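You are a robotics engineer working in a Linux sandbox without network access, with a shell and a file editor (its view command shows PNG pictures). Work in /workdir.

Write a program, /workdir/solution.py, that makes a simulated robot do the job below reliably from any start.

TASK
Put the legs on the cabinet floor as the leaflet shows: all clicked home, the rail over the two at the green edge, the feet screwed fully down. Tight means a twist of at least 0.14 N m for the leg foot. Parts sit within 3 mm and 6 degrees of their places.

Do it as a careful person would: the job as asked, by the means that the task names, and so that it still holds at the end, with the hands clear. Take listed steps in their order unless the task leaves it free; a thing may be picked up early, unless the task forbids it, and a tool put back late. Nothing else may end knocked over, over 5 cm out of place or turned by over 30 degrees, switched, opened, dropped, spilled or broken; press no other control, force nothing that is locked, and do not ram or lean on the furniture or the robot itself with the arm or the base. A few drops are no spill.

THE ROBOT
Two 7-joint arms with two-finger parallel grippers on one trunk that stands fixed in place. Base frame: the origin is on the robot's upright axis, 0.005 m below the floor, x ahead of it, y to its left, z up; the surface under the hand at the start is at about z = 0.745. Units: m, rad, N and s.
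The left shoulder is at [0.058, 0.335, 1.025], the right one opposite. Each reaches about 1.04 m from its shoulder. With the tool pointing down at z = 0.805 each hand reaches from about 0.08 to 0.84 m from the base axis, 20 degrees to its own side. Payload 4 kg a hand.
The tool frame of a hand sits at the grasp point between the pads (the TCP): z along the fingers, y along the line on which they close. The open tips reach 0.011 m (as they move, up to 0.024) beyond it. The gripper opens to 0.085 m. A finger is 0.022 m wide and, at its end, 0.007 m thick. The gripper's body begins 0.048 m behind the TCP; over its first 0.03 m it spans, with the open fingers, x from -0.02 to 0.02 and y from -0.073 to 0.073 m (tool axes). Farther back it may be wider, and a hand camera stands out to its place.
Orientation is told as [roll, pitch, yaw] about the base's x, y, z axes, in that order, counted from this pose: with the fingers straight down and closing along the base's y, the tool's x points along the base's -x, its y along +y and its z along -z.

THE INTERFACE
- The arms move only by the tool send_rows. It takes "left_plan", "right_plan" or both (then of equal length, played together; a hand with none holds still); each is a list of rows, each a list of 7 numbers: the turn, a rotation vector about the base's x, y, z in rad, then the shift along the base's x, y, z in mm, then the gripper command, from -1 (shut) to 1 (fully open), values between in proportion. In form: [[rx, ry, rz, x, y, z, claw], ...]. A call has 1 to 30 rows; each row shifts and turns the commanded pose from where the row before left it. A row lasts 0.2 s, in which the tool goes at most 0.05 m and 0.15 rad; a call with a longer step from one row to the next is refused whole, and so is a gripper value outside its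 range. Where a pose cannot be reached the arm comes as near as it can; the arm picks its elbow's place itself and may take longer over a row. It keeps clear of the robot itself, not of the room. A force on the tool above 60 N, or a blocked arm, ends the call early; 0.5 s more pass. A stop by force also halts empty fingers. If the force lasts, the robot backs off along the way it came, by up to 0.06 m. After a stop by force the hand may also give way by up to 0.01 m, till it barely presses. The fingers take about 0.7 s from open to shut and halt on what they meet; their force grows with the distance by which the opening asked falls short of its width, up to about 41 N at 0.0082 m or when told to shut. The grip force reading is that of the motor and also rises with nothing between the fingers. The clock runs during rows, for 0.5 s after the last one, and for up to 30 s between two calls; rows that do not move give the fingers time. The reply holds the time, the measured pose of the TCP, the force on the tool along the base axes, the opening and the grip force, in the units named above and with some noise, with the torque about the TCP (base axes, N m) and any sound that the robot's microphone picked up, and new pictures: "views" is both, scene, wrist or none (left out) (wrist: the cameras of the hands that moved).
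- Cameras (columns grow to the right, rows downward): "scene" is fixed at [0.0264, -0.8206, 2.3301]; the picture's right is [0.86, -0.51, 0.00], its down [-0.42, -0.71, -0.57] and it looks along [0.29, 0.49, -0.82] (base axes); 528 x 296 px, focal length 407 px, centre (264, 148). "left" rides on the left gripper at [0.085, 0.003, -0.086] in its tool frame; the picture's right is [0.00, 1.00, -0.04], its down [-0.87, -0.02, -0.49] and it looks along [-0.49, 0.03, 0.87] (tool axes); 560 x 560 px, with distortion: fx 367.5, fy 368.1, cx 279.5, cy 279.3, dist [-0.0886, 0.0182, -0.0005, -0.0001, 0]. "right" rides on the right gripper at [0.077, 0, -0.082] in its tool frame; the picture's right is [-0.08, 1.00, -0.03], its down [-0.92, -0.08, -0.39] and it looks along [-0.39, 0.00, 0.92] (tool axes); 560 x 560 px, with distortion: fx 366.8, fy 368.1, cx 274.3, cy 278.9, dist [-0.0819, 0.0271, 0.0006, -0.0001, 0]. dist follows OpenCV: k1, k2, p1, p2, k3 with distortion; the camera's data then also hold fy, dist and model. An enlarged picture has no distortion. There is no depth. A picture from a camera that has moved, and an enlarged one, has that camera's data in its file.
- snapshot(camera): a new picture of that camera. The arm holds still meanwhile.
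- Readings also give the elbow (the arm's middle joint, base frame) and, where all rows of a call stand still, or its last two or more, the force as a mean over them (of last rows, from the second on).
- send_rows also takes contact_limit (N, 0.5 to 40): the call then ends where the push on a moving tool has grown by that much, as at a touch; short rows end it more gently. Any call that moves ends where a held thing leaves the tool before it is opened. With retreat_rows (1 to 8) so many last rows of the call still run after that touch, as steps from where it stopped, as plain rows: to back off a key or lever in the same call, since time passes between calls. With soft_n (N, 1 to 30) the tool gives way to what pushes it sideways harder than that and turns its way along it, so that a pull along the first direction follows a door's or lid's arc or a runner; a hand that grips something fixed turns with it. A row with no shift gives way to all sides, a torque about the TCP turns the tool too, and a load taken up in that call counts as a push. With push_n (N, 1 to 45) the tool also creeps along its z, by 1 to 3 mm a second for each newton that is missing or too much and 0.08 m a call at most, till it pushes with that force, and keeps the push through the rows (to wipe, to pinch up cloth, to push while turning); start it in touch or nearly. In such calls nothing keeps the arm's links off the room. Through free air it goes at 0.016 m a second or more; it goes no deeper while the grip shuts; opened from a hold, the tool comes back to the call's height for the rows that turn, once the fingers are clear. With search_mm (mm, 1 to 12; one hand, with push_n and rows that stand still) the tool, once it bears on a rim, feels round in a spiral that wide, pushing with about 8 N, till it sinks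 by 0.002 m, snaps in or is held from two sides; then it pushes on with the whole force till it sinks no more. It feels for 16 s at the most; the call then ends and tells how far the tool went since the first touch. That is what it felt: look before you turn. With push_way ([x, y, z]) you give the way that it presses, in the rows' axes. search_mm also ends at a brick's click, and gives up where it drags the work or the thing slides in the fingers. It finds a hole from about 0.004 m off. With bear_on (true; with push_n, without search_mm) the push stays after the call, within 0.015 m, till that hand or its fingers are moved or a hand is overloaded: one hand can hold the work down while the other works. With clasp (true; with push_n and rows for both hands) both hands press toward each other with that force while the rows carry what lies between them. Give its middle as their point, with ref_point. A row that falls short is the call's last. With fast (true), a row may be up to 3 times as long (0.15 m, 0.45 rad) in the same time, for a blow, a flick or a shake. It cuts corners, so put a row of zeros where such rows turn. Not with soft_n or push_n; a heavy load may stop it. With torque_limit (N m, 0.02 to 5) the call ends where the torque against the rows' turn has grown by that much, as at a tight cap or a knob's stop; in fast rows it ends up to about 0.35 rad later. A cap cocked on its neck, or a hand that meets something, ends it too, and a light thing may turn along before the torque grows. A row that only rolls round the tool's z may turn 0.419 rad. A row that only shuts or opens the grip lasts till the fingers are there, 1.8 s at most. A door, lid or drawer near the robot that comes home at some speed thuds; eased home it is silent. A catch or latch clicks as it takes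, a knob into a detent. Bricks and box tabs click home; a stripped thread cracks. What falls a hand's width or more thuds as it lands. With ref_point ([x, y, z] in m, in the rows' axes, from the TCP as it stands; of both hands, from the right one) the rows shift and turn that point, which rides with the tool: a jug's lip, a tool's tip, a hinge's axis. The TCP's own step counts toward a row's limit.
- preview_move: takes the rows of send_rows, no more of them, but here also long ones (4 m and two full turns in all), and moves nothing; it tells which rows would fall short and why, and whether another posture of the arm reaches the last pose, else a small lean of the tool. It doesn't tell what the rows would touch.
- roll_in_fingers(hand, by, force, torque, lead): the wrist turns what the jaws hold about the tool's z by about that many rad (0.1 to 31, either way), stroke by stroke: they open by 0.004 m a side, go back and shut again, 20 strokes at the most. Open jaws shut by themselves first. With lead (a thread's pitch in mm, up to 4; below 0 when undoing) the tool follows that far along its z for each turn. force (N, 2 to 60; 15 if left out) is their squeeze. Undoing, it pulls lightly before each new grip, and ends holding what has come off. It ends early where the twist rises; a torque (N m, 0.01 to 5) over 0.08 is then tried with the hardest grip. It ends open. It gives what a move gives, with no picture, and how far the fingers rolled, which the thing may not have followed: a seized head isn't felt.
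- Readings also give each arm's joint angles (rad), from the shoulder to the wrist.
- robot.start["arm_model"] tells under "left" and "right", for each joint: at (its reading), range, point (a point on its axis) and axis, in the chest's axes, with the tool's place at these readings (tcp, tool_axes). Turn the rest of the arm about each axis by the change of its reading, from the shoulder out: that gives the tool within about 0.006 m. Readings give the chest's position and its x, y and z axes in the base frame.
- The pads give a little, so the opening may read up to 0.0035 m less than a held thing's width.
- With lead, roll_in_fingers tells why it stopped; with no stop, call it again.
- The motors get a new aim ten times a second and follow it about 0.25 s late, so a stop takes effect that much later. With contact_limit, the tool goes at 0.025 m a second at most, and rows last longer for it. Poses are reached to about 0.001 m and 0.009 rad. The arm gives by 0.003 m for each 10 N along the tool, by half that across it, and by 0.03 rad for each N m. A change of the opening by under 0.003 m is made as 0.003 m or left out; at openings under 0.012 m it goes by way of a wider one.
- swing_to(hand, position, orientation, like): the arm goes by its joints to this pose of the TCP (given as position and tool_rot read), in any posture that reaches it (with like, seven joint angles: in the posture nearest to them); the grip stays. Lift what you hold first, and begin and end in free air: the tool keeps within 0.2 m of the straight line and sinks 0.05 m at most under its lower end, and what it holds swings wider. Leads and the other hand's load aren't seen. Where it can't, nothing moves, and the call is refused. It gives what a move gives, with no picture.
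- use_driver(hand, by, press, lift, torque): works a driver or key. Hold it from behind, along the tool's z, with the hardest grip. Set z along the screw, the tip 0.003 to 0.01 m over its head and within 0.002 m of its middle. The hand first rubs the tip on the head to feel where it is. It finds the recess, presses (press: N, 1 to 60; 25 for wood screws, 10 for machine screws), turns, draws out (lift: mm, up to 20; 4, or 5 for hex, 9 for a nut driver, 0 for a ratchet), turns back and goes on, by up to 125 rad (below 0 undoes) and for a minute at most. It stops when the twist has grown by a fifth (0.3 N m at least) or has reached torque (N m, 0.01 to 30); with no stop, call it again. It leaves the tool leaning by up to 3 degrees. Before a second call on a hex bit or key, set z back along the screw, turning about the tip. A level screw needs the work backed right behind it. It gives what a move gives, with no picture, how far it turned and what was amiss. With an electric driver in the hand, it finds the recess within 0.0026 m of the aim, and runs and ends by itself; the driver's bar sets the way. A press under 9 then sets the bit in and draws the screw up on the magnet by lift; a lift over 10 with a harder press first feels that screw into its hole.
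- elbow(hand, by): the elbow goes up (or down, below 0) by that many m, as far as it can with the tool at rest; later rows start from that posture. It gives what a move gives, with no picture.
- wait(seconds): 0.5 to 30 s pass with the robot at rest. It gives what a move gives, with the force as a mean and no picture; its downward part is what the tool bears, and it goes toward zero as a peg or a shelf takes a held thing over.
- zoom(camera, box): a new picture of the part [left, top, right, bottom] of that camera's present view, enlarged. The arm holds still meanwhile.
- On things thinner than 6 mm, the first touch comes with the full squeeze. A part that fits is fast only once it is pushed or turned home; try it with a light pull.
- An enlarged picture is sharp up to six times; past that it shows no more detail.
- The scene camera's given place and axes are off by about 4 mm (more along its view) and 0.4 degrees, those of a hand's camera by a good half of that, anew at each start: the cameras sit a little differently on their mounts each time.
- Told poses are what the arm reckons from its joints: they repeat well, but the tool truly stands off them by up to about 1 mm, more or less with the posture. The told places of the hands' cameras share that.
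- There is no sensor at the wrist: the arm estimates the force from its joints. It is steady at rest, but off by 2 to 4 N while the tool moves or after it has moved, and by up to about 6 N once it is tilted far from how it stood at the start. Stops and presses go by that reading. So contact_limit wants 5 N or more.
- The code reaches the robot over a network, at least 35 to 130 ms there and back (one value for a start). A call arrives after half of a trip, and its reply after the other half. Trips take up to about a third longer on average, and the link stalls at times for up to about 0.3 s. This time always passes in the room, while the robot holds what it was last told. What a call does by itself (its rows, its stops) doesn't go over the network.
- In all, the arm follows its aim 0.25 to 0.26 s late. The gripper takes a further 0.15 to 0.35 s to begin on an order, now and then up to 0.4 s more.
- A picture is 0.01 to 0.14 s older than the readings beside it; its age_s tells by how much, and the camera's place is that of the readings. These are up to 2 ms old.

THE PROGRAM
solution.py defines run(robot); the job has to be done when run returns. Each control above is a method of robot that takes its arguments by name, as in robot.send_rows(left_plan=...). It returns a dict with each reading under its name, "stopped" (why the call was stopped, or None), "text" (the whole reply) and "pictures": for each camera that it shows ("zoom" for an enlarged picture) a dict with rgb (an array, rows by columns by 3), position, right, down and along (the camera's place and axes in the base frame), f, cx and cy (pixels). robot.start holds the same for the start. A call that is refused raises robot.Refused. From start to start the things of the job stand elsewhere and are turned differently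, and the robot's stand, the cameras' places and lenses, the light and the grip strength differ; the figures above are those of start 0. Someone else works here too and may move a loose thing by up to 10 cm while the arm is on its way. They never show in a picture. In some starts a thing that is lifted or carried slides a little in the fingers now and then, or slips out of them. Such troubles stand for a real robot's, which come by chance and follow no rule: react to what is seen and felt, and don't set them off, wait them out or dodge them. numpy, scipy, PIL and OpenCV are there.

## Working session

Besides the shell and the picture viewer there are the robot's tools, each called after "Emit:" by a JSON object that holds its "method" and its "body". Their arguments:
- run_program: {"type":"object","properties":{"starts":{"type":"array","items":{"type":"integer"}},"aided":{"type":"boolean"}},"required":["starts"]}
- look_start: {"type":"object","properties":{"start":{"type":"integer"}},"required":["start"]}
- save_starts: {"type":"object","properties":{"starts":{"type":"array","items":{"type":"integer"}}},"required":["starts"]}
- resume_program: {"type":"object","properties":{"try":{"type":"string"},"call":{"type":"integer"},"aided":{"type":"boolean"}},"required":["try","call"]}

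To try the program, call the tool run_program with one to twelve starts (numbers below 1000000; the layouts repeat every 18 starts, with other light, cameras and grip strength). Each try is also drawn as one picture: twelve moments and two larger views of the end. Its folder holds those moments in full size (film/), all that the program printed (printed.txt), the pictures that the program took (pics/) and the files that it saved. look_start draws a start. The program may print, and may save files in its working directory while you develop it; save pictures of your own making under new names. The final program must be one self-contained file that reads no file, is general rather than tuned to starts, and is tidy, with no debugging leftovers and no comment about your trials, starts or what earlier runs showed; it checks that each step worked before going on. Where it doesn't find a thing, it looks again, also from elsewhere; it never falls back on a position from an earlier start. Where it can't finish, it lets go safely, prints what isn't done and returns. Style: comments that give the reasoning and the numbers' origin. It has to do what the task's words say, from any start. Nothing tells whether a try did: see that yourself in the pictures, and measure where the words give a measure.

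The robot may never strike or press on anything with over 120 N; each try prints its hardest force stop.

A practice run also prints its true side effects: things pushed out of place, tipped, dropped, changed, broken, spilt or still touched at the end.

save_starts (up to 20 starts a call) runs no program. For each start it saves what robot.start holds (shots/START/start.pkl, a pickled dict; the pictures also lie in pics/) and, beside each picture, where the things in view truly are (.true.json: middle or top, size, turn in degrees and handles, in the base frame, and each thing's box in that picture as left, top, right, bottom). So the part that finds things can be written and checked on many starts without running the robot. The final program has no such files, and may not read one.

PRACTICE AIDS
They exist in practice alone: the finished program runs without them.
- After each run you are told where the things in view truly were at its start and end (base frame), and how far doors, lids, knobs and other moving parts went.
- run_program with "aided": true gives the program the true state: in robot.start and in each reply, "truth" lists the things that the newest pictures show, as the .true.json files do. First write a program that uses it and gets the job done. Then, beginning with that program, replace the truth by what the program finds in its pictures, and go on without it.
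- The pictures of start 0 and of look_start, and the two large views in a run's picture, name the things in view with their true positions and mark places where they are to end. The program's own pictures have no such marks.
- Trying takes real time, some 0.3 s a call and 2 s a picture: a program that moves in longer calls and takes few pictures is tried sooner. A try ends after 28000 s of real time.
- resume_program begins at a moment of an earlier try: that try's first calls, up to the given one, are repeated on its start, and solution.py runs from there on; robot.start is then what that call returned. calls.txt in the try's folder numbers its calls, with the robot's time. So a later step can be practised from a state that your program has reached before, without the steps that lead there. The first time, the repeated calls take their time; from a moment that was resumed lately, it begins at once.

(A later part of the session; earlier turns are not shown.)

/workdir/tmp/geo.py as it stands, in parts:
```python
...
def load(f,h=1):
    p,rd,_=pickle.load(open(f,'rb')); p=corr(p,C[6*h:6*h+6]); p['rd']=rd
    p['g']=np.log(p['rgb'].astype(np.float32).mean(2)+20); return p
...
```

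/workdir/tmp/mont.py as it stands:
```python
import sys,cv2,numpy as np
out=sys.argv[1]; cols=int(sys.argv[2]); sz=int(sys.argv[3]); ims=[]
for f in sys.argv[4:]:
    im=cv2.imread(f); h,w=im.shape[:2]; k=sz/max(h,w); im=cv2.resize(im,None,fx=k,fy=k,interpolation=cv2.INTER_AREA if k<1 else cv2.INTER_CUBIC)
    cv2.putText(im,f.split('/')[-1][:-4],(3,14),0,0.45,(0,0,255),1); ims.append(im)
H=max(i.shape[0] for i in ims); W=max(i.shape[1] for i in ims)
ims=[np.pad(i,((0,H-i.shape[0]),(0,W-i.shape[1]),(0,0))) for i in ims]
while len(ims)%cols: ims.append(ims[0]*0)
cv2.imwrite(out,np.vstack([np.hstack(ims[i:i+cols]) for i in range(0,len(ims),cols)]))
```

View /workdir/tmp/a.png

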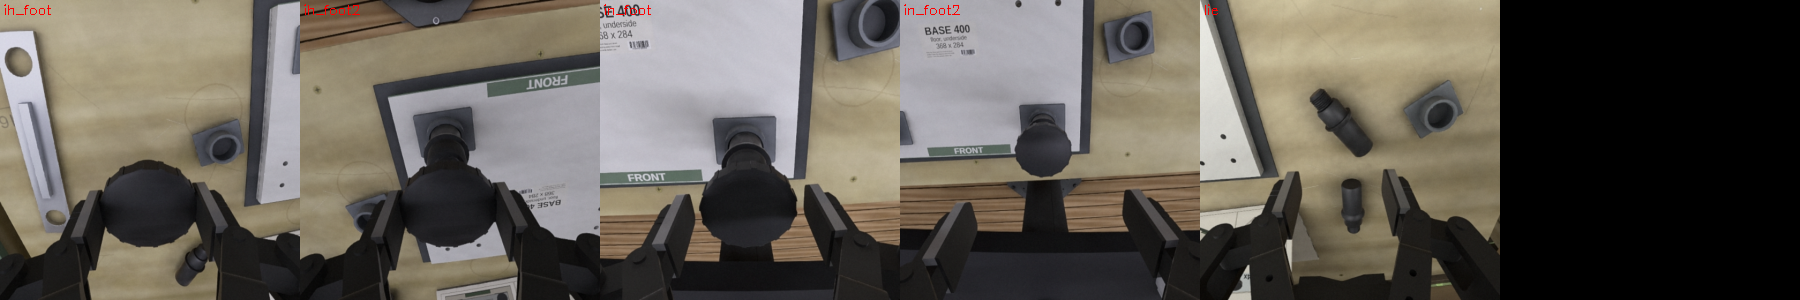

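```bash
mkdir -p /workdir/src; cd /workdir; cat > src/00_head.py <<'E'
"""Put four legs on a cabinet floor: holders, legs, plinth rail, feet.

The order is the leaflet's. The panel's sixteen holes calibrate both hand
cameras and give the size of the kit; all parts are then found by fitting
their known outlines to hand camera pictures. Each part is looked at before
it is taken, again in the fingers, and is checked when it is in place. After
a mishap the table is surveyed anew and the step is done again.

Poses are 4 x 4 matrices in the base frame. Units: m, rad, N.
"""
import itertools
from collections import namedtuple

import cv2
import numpy as np
from numpy.linalg import inv, norm
from scipy.optimize import least_squares
from scipy.spatial.transform import Rotation

MM = 0.001
DEG = np.pi / 180
UP = np.array([0.0, 0.0, 1.0])
DOWNWARD = np.diag([-1.0, 1.0, -1.0, 1.0])  # the tool at roll = pitch = yaw = 0


class Mishap(Exception):
    """A step did not go as planned; the caller looks again and retries."""


# ------------------------------------------------------------------ poses

def frame(position=(0, 0, 0), rotvec=(0, 0, 0)):
    pose = np.eye(4)
    pose[:3, :3] = cv2.Rodrigues(np.asarray(rotvec, float))[0]
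    pose[:3, 3] = position
    return pose


def spin(angle):
    return frame(rotvec=UP * angle)


def rise(height):
    return frame(UP * height)


def apply(pose, points):
    return np.asarray(points) @ pose[:3, :3].T + pose[:3, 3]


def about(point, rotvec):
    """The motion that turns about a point."""
    return frame(point, rotvec) @ frame(-np.asarray(point))


def rotvec_of(pose):
    return Rotation.from_matrix(pose[:3, :3]).as_rotvec()


def unit(vectors):
    return vectors / (norm(vectors, axis=-1, keepdims=True) + 1e-12)


def angle_between(a, b):
    return float(np.arccos(np.clip(a @ b, -1, 1)))


def shortest_turn(a, b):
    """The rotation vector that takes direction a to direction b."""
    return unit(np.cross(a, b)) * angle_between(a, b)


def wrap(angle):
    return (angle + np.pi) % (2 * np.pi) - np.pi


def apart(a, b):
    return norm(a[:3, 3] - b[:3, 3])


def level_grid(half_x, half_y, step):
    """Level offsets on a grid, as an array of rows x columns x 3."""
    xs, ys = (np.arange(-round(half / step), round(half / step) + 1) * step
              for half in (half_x, half_y))
    x, y = np.meshgrid(xs, ys, indexing="ij")
    return np.stack([x, y, 0 * x], axis=-1)


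E
cat > src/10_shapes.py <<'E'
# ----------------------------------------------------------------- shapes
# The kit's measures are in mm for a panel of the size on its label, 368 x 284,
# and come from close-up pictures. All parts of a kit share one scale factor.
# A part's z is its axis, from its lowest point, as it stands when mounted.
# The panel's origin is the middle of its top; y points away from the green edge.

PANEL_HALF, PANEL_THICKNESS, MAT_THICKNESS = (184, 142), 16, 3
SITES = [(-125, -90), (125, -90), (-125, 90), (125, 90)]  # green edge first
PEGS = [(-26, -20), (26, -20), (-26, 20), (26, 20)]
HOLES = np.array([(x + dx, y + dy, 0) for x, y in SITES for dx, dy in PEGS]) * MM
# Height of each part's origin over the panel when it is home: the pegs are 9
# long, the socket's floor 5 thick, the leg's collar at 62, its shoulder at 86.
SEAT = {"holder": -9, "leg": 5, "rail": 5 + 62, "foot": 5 + 86}
THREAD_PITCH = 2.5


class Piece:
    """A convex piece: its vertices, and a box or cylinder round them."""

    def __init__(self, vertices, is_round=False):
        self.vertices, self.is_round = np.asarray(vertices, float), is_round
        low, high = self.vertices.min(0), self.vertices.max(0)
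        self.middle, self.half = (low + high) / 2, (high - low) / 2

    def distance(self, points):
        offset = points - self.middle
        out = np.abs(offset) - self.half
        if self.is_round:
            radial = np.hypot(offset[:, 0], offset[:, 1]) - self.half[0]
            out = np.column_stack([radial, out[:, 2]])
        return norm(np.maximum(out, 0), axis=1) + np.minimum(out.max(1), 0)


# solids: what it is made of; dark: those that show as one dark silhouette;
# faces: flat outlines that show from above (from its +z) whatever lies behind.
Shape = namedtuple("Shape", "solids dark faces")


def make_shapes(scale):
    def box(half_x, half_y, low, high):
        corners = itertools.product((-half_x, half_x), (-half_y, half_y), {low, high})
        return Piece(np.array(list(corners)) * scale * MM)

    def lathe(*profile, at=(0, 0), sides=40):
        angles = np.arange(sides) * 2 * np.pi / sides
        points = [(at[0] + r * np.cos(a), at[1] + r * np.sin(a), z)
                  for r, z in profile for a in angles]
        return Piece(np.array(points) * scale * MM, is_round=True)

    # The plate's edges are rounded, so it shows a little under 70 x 56 x 5.
    holder = [box(34.8, 27.8, 10.3, 13.2), lathe((21.7, 14), (21.7, 34))]
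    holder += [lathe((2, 0), (3.5, 2), (3.5, 10), at=peg, sides=10) for peg in PEGS]
    stem = [lathe((15, 0), (16.5, 1.5), (16.5, 60)), lathe((16.5, 54), (21, 59), (21, 62))]
    neck = lathe((16.5, 62), (16.5, 82), (13, 86))
    thread = lathe((11, 86), (11, 101), (7, 105))
    leg = stem + [neck, thread]
    leg_top = [lathe((16.5, 71), (16.5, 82), (13, 86)), thread]  # over the rail
    foot = [lathe((16.5, 0), (16.5, 22)), lathe((27.8, 23), (27.8, 34))]
    rail_holes = [lathe((18, 9), at=(x, 0)) for x in (-125, 125)]
    return {
        "holder": Shape(holder, holder, [lathe((21.7, 34)), lathe((18.7, 34))]),
        "leg": Shape(leg, leg, []),
        "leg top": Shape(leg_top, leg_top, []),
        "foot": Shape(foot, foot, []),
        "rail": Shape([box(160, 26, 0, 9), box(75, 7, 9, 21)], [],
                      [box(159.5, 25.8, 9, 9)] + rail_holes),
        "panel": Shape([box(*PANEL_HALF, -PANEL_THICKNESS, 0)], [], [box(*PANEL_HALF, 0, 0)]),
        "holes": Shape([], [], [lathe((3.5, 0), at=peg, sides=16) for peg in PEGS]),
    }


class Thing:
    def __init__(self, kind, shape, pose):
        self.kind, self.shape, self.pose = kind, shape, pose

    def at(self, pose):
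        return Thing(self.kind, self.shape, pose)

    def vertices(self):
        return apply(self.pose, np.vstack([p.vertices for p in self.shape.solids]))

    def middle(self):
        own = np.vstack([p.vertices for p in self.shape.solids])
        return apply(self.pose, (own.min(0) + own.max(0)) / 2)

    def tilt(self):
        return angle_between(self.pose[:3, 2], UP)

    def distance(self, points):
        own = (points - self.pose[:3, 3]) @ self.pose[:3, :3]
        return np.min([piece.distance(own) for piece in self.shape.solids], axis=0)


# The gripper, in tool axes.
FULL_GAP, PAD_HALF = 0.085, 0.011


def tip_reach(gap):
    """How far the tips stand beyond the TCP. The fingers swing on links of
    57 mm, which gives the data sheet's 11 mm when open and 24 mm at most."""
    return 0.024 - 0.057 + np.sqrt(0.057 ** 2 - (gap / 2 - 0.0063) ** 2)


def gripper_hulls(gap):
    """Convex vertex sets that cover the gripper in its own camera's picture."""
    y, z = gap / 2, tip_reach(gap)
    finger = [(PAD_HALF, y, z), (PAD_HALF, y + 0.007, z), (0.008, y + 0.014, z - 0.012),
              (PAD_HALF, y, z - 0.04), (PAD_HALF, y + 0.018, z - 0.04)]
    links = [(0.018, y - 0.002, z - 0.042), (0.018, y + 0.034, z - 0.042),
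             (0.018, 0.073, -0.09), (0.018, 0.004, -0.09)]
    palm = [(0.02, 0, -0.048), (0.02, 0.04, -0.048), (0.035, 0, -0.08), (0.035, 0.04, -0.08)]
    return [np.vstack([np.array(hull) * (flip, side, 1) for flip in (-1, 1)])
            for hull in (finger, links, palm) for side in (-1, 1)]


def gripper_balls(gap, width=None):
    """Balls (x, y, z, radius) that cover the hand as it shuts from gap to width."""
    y, z = gap / 2, tip_reach(gap if width is None else width)
    half = [(x, y + 0.0035, z - back, 0.004) for x in (-0.0075, 0, 0.0075)
            for back in (0.0035, 0.011)]
    half += [(x, y + r, z - back, r) for x in (-0.004, 0.004)
             for back, r in ((0.02, 0.008), (0.031, 0.009), (0.043, 0.011))]
    half += [(0, y + 0.018, z - 0.06, 0.019), (0, y, z - 0.063, 0.021),
             (0, 0.055, -0.065, 0.02), (0, 0.052, -0.088, 0.022),
             (0.068, 0.032, -0.143, 0.028)]  # the last: the wrist's sensor bar
    balls = [(x, side * y, z, r) for x, y, z, r in half for side in (-1, 1)]
    balls += [(0.088, 0, -0.098, 0.03), (0.06, 0, -0.11, 0.018),  # camera and bracket
              (-0.046, 0, -0.09, 0.027), (-0.046, 0, -0.112, 0.027)]  # cable box
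    balls += [(0, 0, -0.095, 0.044)]
    balls += [(0, 0, -back, 0.054) for back in np.arange(0.14, 0.33, 0.035)]  # wrist
    return np.array(balls)


E
cat > src/20_vision.py <<'E'
# ----------------------------------------------------------------- vision

def sample(image, pixels):
    """Image values at an array of pixel places (a x b x 2), 0 outside."""
    return cv2.remap(image, pixels.astype(np.float32), None, cv2.INTER_LINEAR)


class View:
    """One picture of a hand's camera, with the hand's state at that time."""

    def __init__(self, picture, hand_name, tool, gap, correction):
        self.hand_name, self.tool, self.gap = hand_name, tool, gap
        self.rgb = np.asarray(picture["rgb"], np.uint8)
        self.told = frame(picture["position"])
        self.told[:3, :3] = np.column_stack([picture[k] for k in ("right", "down", "along")])
        self.focal = np.array([picture["f"], picture.get("fy", picture["f"])])
        self.centre = np.array([picture["cx"], picture["cy"]])
        self.dist = np.array(picture.get("dist", np.zeros(5)), float)
        self.tones = {}
        self.correct(correction)

    def correct(self, correction):
        """Set the camera's true pose, and mask what the gripper hides."""
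        self.pose = self.told @ correction
        self.eye = self.pose[:3, 3]
        clear = np.pad(np.ones(np.array(self.rgb.shape[:2]) - 2, np.uint8), 1)
        for hull in gripper_hulls(self.gap):
            pixels = self.project(apply(self.tool, hull)).astype(np.int32)
            cv2.fillConvexPoly(clear, cv2.convexHull(pixels), 0)
        self.clear = cv2.erode(clear, np.ones((7, 7), np.uint8))

    def project(self, points, pose=None):
        pose = self.pose if pose is None else pose
        local = (points - pose[:3, 3]) @ pose[:3, :3]
        depth = np.maximum(local[..., 2], 0.005)
        x, y = local[..., 0] / depth, local[..., 1] / depth
        k1, k2, p1, p2, k3 = self.dist
        r = np.minimum(x * x + y * y, 2.5)  # the polynomial holds only in the picture
        gain = 1 + r * (k1 + r * (k2 + r * k3))
        bent = [x * gain + 2 * p1 * x * y + p2 * (r + 2 * x * x),
                y * gain + 2 * p2 * x * y + p1 * (r + 2 * y * y)]
        return np.stack(bent, axis=-1) * self.focal + self.centre

    def on_plane(self, pixels, height):
        """Where the rays through these pixels meet a level plane."""
        bent = ((pixels - self.centre) / self.focal).reshape(-1, 1, 2)
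        flat = cv2.undistortPoints(bent, np.eye(3), self.dist)[:, 0]
        rays = np.column_stack([flat, np.ones(len(flat))]) @ self.pose[:3, :3].T
        return self.eye + rays * (height - self.eye[2]) / np.minimum(rays[:, 2:], -0.05)

    def shows(self, points):
        return sample(self.clear, self.project(points)[None])[0] > 0

    def cover(self, things, margin=5):
        """The mask of the pixels that these things take up."""
        mask = np.zeros_like(self.clear)
        for thing in things:
            for piece in thing.shape.solids:
                rim, _ = Cone(self, thing, piece).points(0.01)
                cv2.fillPoly(mask, [self.project(rim).astype(np.int32)], 1)
        return cv2.dilate(mask, np.ones((2 * margin + 1,) * 2, np.uint8))


class Cone:
    """The rays from a camera that graze a convex piece."""

    def __init__(self, view, thing, piece):
        vertices = apply(thing.pose, piece.vertices)
        local = (vertices - view.eye) @ view.pose[:3, :3]
        flat = (local[:, :2] / np.maximum(local[:, 2:], 0.005)).astype(np.float32)
        self.eye = view.eye
        self.corners = vertices[cv2.convexHull(flat, returnPoints=False)[:, 0]]
        self.sides = np.roll(self.corners, -1, axis=0) - self.corners
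        self.normals = unit(np.cross(self.sides, self.corners - self.eye))

    def points(self, spacing):
        """Evenly spaced points of the outline, and their outward normals."""
        lengths = norm(np.cross(self.sides, unit(self.corners - self.eye)), axis=1) + 1e-9
        ends = np.cumsum(lengths)
        count = max(3, int(ends[-1] / spacing))
        along = (np.arange(count) + 0.5) * ends[-1] / count
        i = np.searchsorted(ends, along)
        share = 1 - (ends[i] - along) / lengths[i]
        return self.corners[i] + self.sides[i] * share[:, None], self.normals[i]

    def holds(self, points, margin):
        return ((points - self.eye) @ self.normals.T).max(1) < margin


def outline(view, layers, spacing, with_faces=True):
    """The edges that things should show: points, outward normals, and whether
    the inside is dark. layers holds lists of things, the nearest list first.
    The dark pieces of a layer merge into one silhouette."""
    found, nearer = [(np.zeros((0, 3)), np.zeros((0, 3)), np.zeros(0, bool))], []
    for things in layers:
        dark = [Cone(view, t, p) for t in things for p in t.shape.dark]
        faces = [Cone(view, t, p) for t in things for p in t.shape.faces
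                 if with_faces and unit(view.eye - t.pose[:3, 3]) @ t.pose[:3, 2] > 0.3]
        for cone in dark + faces:
            points, normals = cone.points(spacing)
            is_dark = cone in dark
            keep = np.ones(len(points), bool)
            for other in nearer:
                keep &= ~other.holds(points, 1.5 * MM)
            for other in dark if is_dark else []:
                if other is not cone:
                    keep &= ~other.holds(points + normals * 0.5 * MM, 0)
            found.append((points[keep], normals[keep], np.full(keep.sum(), is_dark)))
        if things is not layers[-1]:
            nearer += [Cone(view, t, p) for t in things for p in t.shape.solids]
    return [np.concatenate(column) for column in zip(*found)]


def find_edges(view, layers, reach):
    """Search across each expected edge, up to reach either way. Returns the
    points, normals, offsets found (nan for none) and the size of a pixel there."""
    points, normals, dark = outline(view, layers, 2 * MM)
    if len(points):
        shown = view.shows(points + normals * MM) & view.shows(points - normals * MM)
        points, normals, dark = points[shown], normals[shown], dark[shown]
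    if not len(points):
        return points, normals, np.zeros(0), np.zeros(0)
    pixel = (points - view.eye) @ view.pose[:3, 2] / view.focal[0]
    span = max(reach / np.median(pixel), 2.5)
    steps = np.arange(-int(2 * span) - 3, int(2 * span) + 4) / 2
    offsets = pixel[:, None] * steps
    places = view.project(points[:, None] + normals[:, None] * offsets[..., None])
    # The root evens out the grain, and weighs edges in shade like those in light.
    values = sample(cv2.GaussianBlur(np.sqrt(view.rgb, dtype=np.float32), (0, 0), 0.8), places)
    change = values[:, 4:] - values[:, :-4]
    strength = norm(change, axis=2) * sample(view.clear, places)[:, 2:-2]
    strength[dark[:, None] & (change[..., 0] < 0)] *= 0.3  # seldom is the ground darker
    before, here, after = strength[:, :-2], strength[:, 1:-1], strength[:, 2:]
    peaks = (here >= before) & (here > after) & (here > 0.45)  # well over the grain
    merit = peaks * np.sqrt(here) * np.exp(-0.5 * (steps[3:-3] / span) ** 2)
    best = np.arange(len(points)), merit.argmax(1)
    bend = np.minimum(before[best] - 2 * here[best] + after[best], -1e-6)
    found = (steps[3:-3][best[1]] + 0.25 * (before[best] - after[best]) / bend) * pixel
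    return points, normals, np.where(merit[best] > 0, found, np.nan), pixel


def fit_edges(views, layers, axes, spread, reach):
    """Move things as one body till their edges lie on those in the pictures.

    spread: how far they may be off along and about the axes of the pose axes.
    Returns the motion, and the share of the expected edges that was found."""
    spread, state, motion, share = np.asarray(spread, float), np.zeros(6), np.eye(4), 0.0
    for shrink in (1, 0.7, 0.5, 0.3, 0.2, 0.1, 0.05):
        moved = [[t.at(motion @ t.pose) for t in things] for things in layers]
        edges = [find_edges(view, moved, reach * shrink) for view in views]
        points, normals, offsets, pixel = (np.concatenate(c) for c in zip(*edges))
        seen = ~np.isnan(offsets)
        if seen.sum() < 15:
            return motion, 0.0
        points, normals, offsets, pixel = points[seen], normals[seen], offsets[seen], pixel[seen]
        local, normals = apply(inv(axes), points) - state[:3], normals @ axes[:3, :3]
        slopes = np.hstack([normals, np.cross(local, normals)]) * spread
        tolerance = np.maximum(np.maximum(pixel, 0.5 * MM), reach * shrink / 2)
        step = np.zeros(6)
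        for _ in range(5):
            # Neighbouring points share their errors, so each counts as good to 1 mm.
            weights = 1 / (1 + ((offsets - slopes @ step) / tolerance) ** 2) ** 2 / MM ** 2
            step = np.linalg.solve((slopes.T * weights) @ slopes + np.eye(6),
                                   (slopes.T * weights) @ offsets - state / (spread + 1e-12))
        state += step * spread
        motion = axes @ frame(state[:3], state[3:]) @ inv(axes)
        share = (np.abs(offsets - slopes @ step) < 1.5 * tolerance).sum() / len(seen)
    return motion, share


def match_outline(views, candidates, shifts, tone, band):
    """Coarse search: for each candidate, the shift at which the tone lies just
    inside its outline and not just outside. Returns (score up to 1, the
    shifted thing) for each, the best first."""
    ranked = []
    for thing in candidates:
        total, count, most = np.zeros(len(shifts)), np.zeros(len(shifts)), 1
        for view in views:
            points, normals, _ = outline(view, [[thing]], 1.5 * band, not thing.shape.dark)
            if not len(points):
                continue
            # Over small shifts the picture of each point moves in proportion.
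            at = view.project(points)
            drift = [(view.project(points + axis * MM) - at) / MM for axis in np.eye(3)[:2]]
            moves = np.tensordot(shifts[:, :2], drift, 1)
            inside, outside = (sample(view.tones[tone], view.project(points + normals * d) + moves)
                               for d in (-band, band))
            known = np.minimum(inside[..., 1], outside[..., 1]) / 255
            total += (known * (inside[..., 0].astype(float) - outside[..., 0])).sum(1) / 255
            count += known.sum(1)
            most = max(most, len(points))
        scores = total / np.maximum(count, 0.8 * most)  # a scrap of outline proves little
        best = scores.argmax()
        ranked.append((scores[best], thing.at(frame(shifts[best]) @ thing.pose)))
    return sorted(ranked, key=lambda entry: -entry[0])


def dark_spots(view):
    """The middles (pixels) of small, compact, dark spots on a pale ground."""
    grey = cv2.GaussianBlur(view.rgb.mean(2, dtype=np.float32), (0, 0), 0.7)
    ground = cv2.morphologyEx(grey, cv2.MORPH_CLOSE, np.ones((21, 21), np.uint8))
    depth = 1 - grey / np.maximum(ground, 1)
    count, labels, stats, _ = cv2.connectedComponentsWithStats((depth > 0.33).astype(np.uint8))
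    spots = []
    for i in range(1, count):
        x, y, width, height, area = stats[i]
        if not (6 <= area <= 300 and area > 0.5 * width * height and min(x, y) > 2):
            continue
        window = np.s_[y - 2:y + height + 2, x - 2:x + width + 2]
        if view.clear[window].all() and ground[window].min() > 70:
            near = cv2.dilate((labels[window] == i).astype(np.uint8), np.ones((3, 3), np.uint8))
            # Clipped, so that the shading inside a hole does not pull its middle aside.
            m = cv2.moments(np.clip((depth[window] - 0.15) / 0.35, 0, 1) * near)
            spots.append((x - 2 + m["m10"] / m["m00"], y - 2 + m["m01"] / m["m00"]))
    return np.array(spots).reshape(-1, 2)


def match_hole_pattern(view, height):
    """The panel's pose (up to a half turn) and scale from one picture, or None.

    Each pair of spots is tried as two neighbouring holes. Places in the plane
    are complex numbers here, so that one factor both turns and scales."""
    pixels = dark_spots(view)
    if len(pixels) < 11:
        return None
    spots = view.on_plane(pixels, height)[:, :2] @ (1, 1j)
    holes = HOLES[:, :2] @ (1, 1j)
    best, most = None, 10  # more than two sites' worth of holes
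    for a, b in itertools.combinations(spots, 2):
        first_guess = (b - a) / (holes[1] - holes[0])
        if not 0.8 < abs(first_guess) < 1.2:
            continue
        for hole in holes[::2]:
            factor, origin = first_guess, a - first_guess * hole
            for tolerance in (10 * MM, 4 * MM):
                gaps = np.abs(spots[:, None] - (origin + factor * holes))
                hit = gaps.min(0) < tolerance
                if hit.sum() < 7:
                    break
                factor, origin = np.polyfit(holes[hit], spots[gaps.argmin(0)[hit]], 1)
            if hit.sum() > most:
                most = hit.sum()
                best = frame((origin.real, origin.imag, height), UP * np.angle(factor)), abs(factor)
    return best


def calibrate(views, panel, scale):
    """Adjust the panel's pose, the kit's scale and both cameras' seats to the
    holes seen in all views. Returns the pose, the scale and {hand: correction}."""
    names = sorted({view.hand_name for view in views})
    spots = [dark_spots(view) for view in views]
    # From the robot's data: a camera sits some 3 mm and 0.25 degrees off, and
    # the tool stands up to 1 mm off its told place, anew in each posture.
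    spread = np.concatenate([[1, 1, 1, 1, 1], np.tile([3 * MM] * 3 + [0.25 * DEG] * 3, len(names)),
                             np.full(3 * len(views), 0.4 * MM)])

    def unpack(state):
        seats = state[5:5 + 6 * len(names)].reshape(-1, 2, 3)
        return (panel @ frame(state[:3], UP * state[3]), scale + state[4],
                {name: frame(*seat) for name, seat in zip(names, seats)})

    def expected(state):
        pose, size, seats = unpack(state)
        slips = state[5 + 6 * len(names):].reshape(-1, 3)
        return [view.project(apply(pose, HOLES * size) + slip, view.told @ seats[view.hand_name])
                for view, slip in zip(views, slips)]

    def misfit(state, pairs):
        errors = [(at[hit] - seen).ravel() for at, (hit, seen) in zip(expected(state), pairs)]
        return np.concatenate([np.concatenate(errors) / 0.3, state / spread])  # 0.3 px a hole

    state = np.zeros(len(spread))
    for tolerance in (18, 6, 1.5):  # px; the first is half the way to the next hole
        pairs = []
        for at, seen in zip(expected(state), spots):
            seen = np.vstack([seen, (1e6, 1e6)])
            gaps = norm(seen[:, None] - at, axis=2)
            hit = gaps.min(0) < tolerance
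            pairs.append((hit, seen[gaps.argmin(0)[hit]]))
        state = least_squares(misfit, state, args=(pairs,), loss="soft_l1", f_scale=2,
                              x_scale=MM).x
    if sum(hit.sum() for hit, _ in pairs) < 6 * len(views):
        raise Mishap("the panel's holes do not agree between the pictures")
    return unpack(state)


E
cat > src/30_motion.py <<'E'
# ------------------------------------------------------------------- arms

ROW_SHIFT, ROW_TURN, MOST_ROWS = 0.045, 0.14, 30  # just inside send_rows' limits
# stretch: shoulder to wrist; roll, bend, twist: joints 5 to 7, signed as on the left arm.
Posture = namedtuple("Posture", "stretch roll bend twist joints")


def lean_and_yaw(tool):
    """Split a tool's orientation into a yaw and the lean that follows it."""
    lean = shortest_turn(-UP, tool[:3, 2])
    level = frame(rotvec=-lean) @ tool @ DOWNWARD
    return lean, np.arctan2(level[1, 0], level[0, 0])


def tool_pose(position, yaw, lean=(0, 0, 0)):
    return frame(position, lean) @ spin(yaw) @ DOWNWARD


class Link:
    """The robot, with its newest readings and the sounds heard so far."""

    def __init__(self, robot):
        self.robot, self.readings, self.sounds = robot, robot.start, []

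    def call(self, control, **arguments):
        try:
            reply = getattr(self.robot, control)(**arguments)
        except self.robot.Refused as refusal:
            raise Mishap(f"{control} was refused: {refusal}") from refusal
        if "left_position" in reply:
            self.readings = reply
        if reply.get("heard"):
            self.sounds.append(str(reply["heard"]))
        return reply


class Hand:
    def __init__(self, link, name):
        self.link, self.name = link, name
        self.side = 1 if name == "left" else -1
        model = link.robot.start["arm_model"][name]
        shoulder, elbow, wrist = np.array(model["point"])[[1, 3, 5]]
        self.shoulder = shoulder + link.readings["chest position"]
        self.upper_arm, self.forearm = norm(elbow - shoulder), norm(wrist - elbow)
        self.tool_length = norm(model["tcp"] - wrist)
        self.full_stretch = self.upper_arm + self.forearm - 3 * MM  # elbow still bent by 10 degrees
        self.claw = 1.0
        self.correction = np.eye(4)  # of the camera's told pose
        self.load = None  # the thing held, with its pose in tool axes
        self.camera = inv(self.pose()) @ self.look().told

    def read(self, key):
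        return np.array(self.link.readings[f"{self.name}_{key}"], float)

    def gap(self):
        return float(self.read("finger_gap"))

    def pose(self):
        turn = Rotation.from_euler("xyz", self.read("tool_rot")).as_rotvec()
        return frame(self.read("position"), turn) @ DOWNWARD

    def look(self):
        picture = self.link.call("snapshot", camera=self.name)["pictures"][self.name]
        return View(picture, self.name, self.pose(), self.gap(), self.correction)

    def to_wrist(self, tool):
        return tool[:3, 3] - self.tool_length * tool[:3, 2] - self.shoulder

    def bearing(self, point):
        return np.arctan2(point[1] - self.shoulder[1], point[0] - self.shoulder[0])

    def posture(self, tool):
        """The arm's posture at a tool pose, with the elbow straight up."""
        wrist = self.to_wrist(tool)
        stretch, a, b = norm(wrist), self.upper_arm, self.forearm
        at_shoulder, at_wrist = (
            np.arccos(np.clip((stretch ** 2 + p * p - q * q) / (2 * stretch * p), -1, 1))
            for p, q in ((a, b), (b, a)))
        slope, outward = np.arcsin(wrist[2] / stretch), unit(wrist * (1, 1, 0))
        forearm = outward * np.cos(slope - at_wrist) + UP * np.sin(slope - at_wrist)
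        elbow_axis, wrist_axis = np.cross(UP, outward), unit(np.cross(forearm, tool[:3, 2]))
        roll = np.arctan2(np.cross(elbow_axis, wrist_axis) @ forearm, elbow_axis @ wrist_axis)
        bend = angle_between(forearm, tool[:3, 2])
        twist = np.arctan2(-wrist_axis @ tool[:3, 0], -wrist_axis @ tool[:3, 1])
        joints = [-self.side * np.arctan2(wrist[1], wrist[0]), np.pi / 2 - slope - at_shoulder, 0,
                  at_shoulder + at_wrist, self.side * roll, bend, self.side * twist]
        return Posture(stretch, roll, bend, twist, [float(angle) for angle in joints])

    def leaned(self, tool, stretch, pivot=None):
        """The pose, leaned about pivot (the TCP) just enough to need no more stretch."""
        pivot = tool[:3, 3] if pivot is None else pivot
        step = about(pivot, unit(np.cross(pivot - self.shoulder, UP)) * 0.25 * DEG)
        for _ in range(240):
            if norm(self.to_wrist(tool)) <= stretch:
                break
            tool = step @ tool
        return tool

    def viewpoint(self, target, distance, turn=0.0, lean=(0, 0, 0)):
        """A tool pose that shows target 14 degrees above the picture's middle,
        clear of the fingers. At turn 0 the camera is on the hand's far side:
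        joint 7 is then mid range, and leaning out for reach steepens the view."""
        pose = tool_pose((0, 0, 0), self.bearing(target) + np.pi + turn, lean)
        sight = np.array([0, -np.sin(14 * DEG), np.cos(14 * DEG)]) * distance
        pose[:3, 3] = target - apply(pose @ self.camera, sight)
        return self.leaned(pose, self.full_stretch - 0.03, target)

    def send(self, rows, **options):
        reply = self.link.call("send_rows", **{f"{self.name}_plan": rows}, **options)
        if self.load is not None and self.claw < 0 and self.gap() < 5 * MM:
            raise Mishap(f"the {self.load.kind} slipped out of the fingers")
        return reply

    def follow(self, poses, **options):
        """Go through these poses in straight lines. Returns why it stopped, or None."""
        rows, here = [], self.pose()
        for pose in poses:
            shift, turn = pose[:3, 3] - here[:3, 3], rotvec_of(pose @ inv(here))
            count = int(max(norm(shift) / ROW_SHIFT, norm(turn) / ROW_TURN)) + 1
            rows += [[*(turn / count).tolist(), *(shift / count / MM).tolist(), self.claw]] * count
            here = pose
        for first in range(0, len(rows), MOST_ROWS):
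            stopped = self.send(rows[first:first + MOST_ROWS], **options)["stopped"]
            if stopped:
                return stopped
        return None

    def move(self, *poses, **options):
        """Like follow, for moves that should meet nothing."""
        stopped = self.follow(poses, **options)
        if stopped:
            raise Mishap(stopped)
        if apart(self.pose(), poses[-1]) > 6 * MM:
            raise Mishap(f"the {self.name} arm fell short")

    def stay(self, rows, **options):
        return self.send([[0.0] * 6 + [self.claw]] * rows, **options)

    def set_gap(self, gap):
        self.claw = float(np.clip(2 * gap / FULL_GAP - 1, -1, 1))
        self.stay(1)

    def swing(self, tool):
        """Go by the joints, which also brings the elbow back up."""
        angles = Rotation.from_matrix((tool @ DOWNWARD)[:3, :3]).as_euler("xyz")
        self.link.call("swing_to", hand=self.name, position=tool[:3, 3].tolist(),
                       orientation=angles.tolist(), like=self.posture(tool).joints)

    def route(self, goal, height, straighten=False):
        """Poses up to height, across, and down to goal. The hand yaws the way
        round that keeps joint 7 in its range. With straighten it points straight
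        down in mid-way, which keeps the wrist from passing through its stretch."""
        start = self.pose()
        (lean_a, yaw_a), (lean_b, yaw_b) = lean_and_yaw(start), lean_and_yaw(goal)
        a, b = (np.append(p[:2, 3], max(p[2, 3], height)) for p in (start, goal))
        stretch = max(self.full_stretch - 0.015, *(norm(self.to_wrist(p)) for p in (start, goal)))

        def line(p, q):
            return np.linspace(p, q, int(np.ceil(norm(q - p) / 0.04)) + 1)[1:]

        def poses(yaw):
            swing = 2 * (norm(lean_a) + norm(lean_b)) if straighten else norm(lean_b - lean_a)
            count = int(max(norm(b - a) / 0.04, np.hypot(yaw, swing) / 0.125)) + 1
            way = [tool_pose(p, yaw_a, lean_a) for p in line(start[:3, 3], a)]
            for t in np.arange(1, count + 1) / count:
                shares = np.maximum([1 - 2 * t, 2 * t - 1], 0) if straighten else (1 - t, t)
                way.append(tool_pose(a + (b - a) * t, yaw_a + yaw * t,
                                     lean_a * shares[0] + lean_b * shares[1]))
            way += [tool_pose(p, yaw_b, lean_b) for p in line(b, goal[:3, 3])]
            return [self.leaned(pose, stretch + 1e-6) for pose in way]

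        yaw = wrap(yaw_b - yaw_a)
        way = poses(yaw)
        twists = [self.side * self.read("joint angles")[6]] + [self.posture(p).twist for p in way]
        windings = round(np.unwrap(twists)[-1] / (2 * np.pi))
        return poses(yaw + 2 * np.pi * windings) if windings else way


E
cat > tmp/collect.py <<'E'
import pickle
def run(robot):
    link=Link(robot); hands=[Hand(link,'left'),Hand(link,'right')]
    park=lambda h: tool_pose((0.36,h.side*0.52,1.08),h.bearing((0.36,h.side*0.52))+np.pi)
    out=dict(cal=[],sur=[],truth={})
    def look(h):
        r=link.call("snapshot", camera=h.name)
        for t in r['truth']: out['truth'][(t['name'],tuple(t['centre']))]=t
        a=(r["pictures"][h.name], h.name, h.pose(), h.gap()); return a
    hands[1].swing(park(hands[1]))
    h=hands[0]; h.swing(h.viewpoint(np.array([0.56,0.03,0.76]),0.45)); a=look(h); out['first']=a
    panel,s=match_hole_pattern(View(*a,np.eye(4)),0.76); c=panel[:3,3]
    for h in hands:
        b=h.bearing(c); rad=np.array([np.cos(b),np.sin(b),0])
        for d,turn,lean in [(0.38,-2.4,0),(0.38,-1.2,0.4),(0.30,0,0),(0.38,1.2,-0.4),(0.38,2.4,0)]:
            h.move(*h.route(h.viewpoint(c,d,turn,rad*lean),0.95)); out['cal'].append(look(h))
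            print(h.name,h.read('joint angles'),np.round(h.posture(h.pose()).joints,2),h.read('position'))
        for x,y in [(0.45,0.3),(0.65,0.3),(0.85,0.3),(0.85,0.52),(0.65,0.52),(0.45,0.52)]:
            h.move(*h.route(h.viewpoint(np.array([x,c[1]+h.side*y,0.745]),0.42),1.03)); out['sur'].append(look(h))
            print(h.name,h.read('joint angles'),np.round(h.posture(h.pose()).joints,2),h.read('position'))
        h.swing(park(h))
    pickle.dump(out,open('data.pkl','wb')); print('\n'*40+' '*3000)
E
cat src/[0-3]*.py tmp/collect.py > solution.py
```

```text
(no output)
```

Emit:
{"method": "run_program", "body": {"starts": [1], "aided": true}}

```text
start 1: the program ran to its end; ended at 75 s after 51 calls; force stops 0; side effects: none; picture: runs/009_start1/film.png
truly, at the start (base frame, m): plinth rail middle [0.564, -0.431, 0.749], turned -6.0 degrees; knock-in leg holder middle [0.784, -0.325, 0.756], turned -66.0 degrees; knock-in leg holder middle [0.418, -0.25, 0.756], turned 173.0 degrees; knock-in leg holder middle [0.684, 0.327, 0.756], turned -62.0 degrees; knock-in leg holder middle [0.804, 0.416, 0.756], turned 126.0 degrees; cabinet leg middle [0.826, 0.274, 0.76], turned -134.0 degrees; cabinet leg middle [0.745, -0.175, 0.759], turned 97.0 degrees; cabinet leg middle [0.565, 0.391, 0.76], turned 174.0 degrees; cabinet leg middle [0.663, -0.298, 0.794], turned -75.0 degrees; leg foot middle [0.405, 0.473, 0.756], turned 168.0 degrees; leg foot middle [0.574, -0.324, 0.756], turned 129.0 degrees; leg foot middle [0.433, 0.377, 0.756], turned 62.0 degrees; leg foot middle [0.527, -0.233, 0.756], turned 18.0 degrees; cabinet floor panel middle [0.557, 0.034, 0.75], turned -92.0 degrees
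truly, at the end (base frame, m): plinth rail middle [0.564, -0.431, 0.749], turned -6.0 degrees; knock-in leg holder middle [0.784, -0.325, 0.756], turned -66.0 degrees; knock-in leg holder middle [0.418, -0.25, 0.756], turned 173.0 degrees; knock-in leg holder middle [0.684, 0.327, 0.756], turned -62.0 degrees; knock-in leg holder middle [0.804, 0.416, 0.756], turned 126.0 degrees; cabinet leg middle [0.826, 0.274, 0.76], turned -134.0 degrees; cabinet leg middle [0.745, -0.175, 0.759], turned 97.0 degrees; cabinet leg middle [0.565, 0.391, 0.76], turned 174.0 degrees; cabinet leg middle [0.663, -0.298, 0.794], turned -75.0 degrees; leg foot middle [0.405, 0.473, 0.756], turned 168.0 degrees; leg foot middle [0.574, -0.324, 0.756], turned 129.0 degrees; leg foot middle [0.433, 0.377, 0.756], turned 62.0 degrees; leg foot middle [0.527, -0.233, 0.756], turned 18.0 degrees
```

```bash
cd /workdir; d=$(ls -d runs/*|tail -1); head -22 $d/printed.txt; python3 tmp/mont.py tmp/a.png 8 210 $(ls $d/pics/*t.png | tail -23)
```

```text
left [ 0.405  0.813 -0.419  0.654  0.302  1.716  2.281] [ 0.54  0.79  0.    0.65 -0.    1.7   2.4 ] [0.5824 0.0207 1.0525]
left [ 0.859  0.855 -0.052  0.649  0.422  1.768  0.901] [0.88 0.87 0.   0.62 0.39 1.78 0.91] [ 0.5255 -0.0511  1.037 ]
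left [ 0.524  0.637  0.038  1.194 -0.024  1.307  0.052] [ 0.51  0.64  0.    1.18 -0.    1.31  0.03] [0.5462 0.0609 0.9721]
left [ 0.211  0.768  0.171  0.841 -0.478  1.716 -0.766] [ 0.16  0.77  0.    0.83 -0.37  1.69 -0.83] [0.5979 0.1383 1.0318]
left [ 0.777  0.712  0.524  0.855 -0.335  1.635 -2.253] [ 0.58  0.7   0.    0.83 -0.    1.61 -2.44] [0.5513 0.0143 1.0514]
left [ 0.22   0.166  0.346  1.587 -0.054  1.396  0.136] [-0.05  0.17  0.    1.58  0.    1.39  0.05] [0.44   0.3547 1.0759]
left [ 0.075  0.7    0.323  0.764 -0.206  1.705  0.145] [-0.03  0.7   0.    0.76  0.    1.69  0.03] [0.6404 0.3553 1.0749]
left [ 0.056  0.81   0.344  0.628 -0.29   1.473  0.148] [-0.04  0.81  0.    0.62 -0.01  1.46  0.04] [0.7536 0.3565 1.0618]
left [-0.209  0.829  0.367  0.618 -0.319  1.421  0.148] [-0.3   0.82  0.    0.62 -0.01  1.4   0.03] [0.741  0.5453 1.0589]
left [-0.284  0.775  0.38   0.625 -0.274  1.737  0.147] [-0.39  0.76  0.    0.63 -0.    1.71  0.03] [0.6254 0.567  1.0755]
left [-0.243  0.328  0.48   1.393 -0.148  1.464  0.204] [-0.56  0.31  0.    1.39  0.    1.45  0.05] [0.4307 0.5684 1.076 ]
right [ 0.588  0.794 -0.091  0.658  0.066  1.695 -2.412] [ 0.62  0.81  0.    0.62  0.    1.72 -2.39] [0.5575 0.0235 1.0492]
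right [ 0.098  0.929 -0.487  0.627 -0.021  1.679 -0.967] [ 0.24  0.9   0.    0.61 -0.4   1.72 -0.84] [ 0.6261 -0.0741  1.0197]
right [ 0.419  0.869 -0.552  0.86   0.415  1.499 -0.202] [0.63 0.83 0.   0.85 0.   1.47 0.  ] [0.562  0.0292 0.9693]
right [ 0.871  0.927 -0.536  0.637  0.808  1.789  0.691] [1.02 0.9  0.   0.61 0.4  1.72 0.84] [0.4818 0.1278 1.0216]
right [ 0.4    0.908 -0.923  0.644  0.695  1.773  2.119] [ 0.65  0.81  0.    0.63 -0.01  1.7   2.39] [0.5497 0.0387 1.0473]
right [-0.182  0.297 -0.449  1.449  0.119  1.424 -0.098] [ 0.16  0.27  0.    1.45 -0.01  1.42  0.01] [ 0.4745 -0.2658  1.0734]
right [-0.002  0.784 -0.344  0.637  0.25   1.723 -0.077] [0.11 0.77 0.   0.63 0.   1.72 0.01] [ 0.6642 -0.267   1.0715]
right [-0.035  0.826 -0.365  0.635  0.298  1.391 -0.101] [ 0.08  0.81  0.    0.62  0.    1.39 -0.  ] [ 0.7694 -0.2771  1.0629]
right [-0.3    0.822 -0.307  0.644  0.243  1.354 -0.061] [-0.2   0.81  0.    0.64 -0.01  1.35  0.02] [ 0.764  -0.4728  1.061 ]
right [-0.347  0.777 -0.278  0.635  0.208  1.691 -0.073] [-0.25  0.77  0.    0.63  0.01  1.69 -0.  ] [ 0.6557 -0.4915  1.0736]
right [-0.611  0.337 -0.321  1.388  0.105  1.436 -0.073] [-0.38  0.32  0.    1.39  0.    1.43  0.01] [ 0.4686 -0.4966  1.0712]
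```

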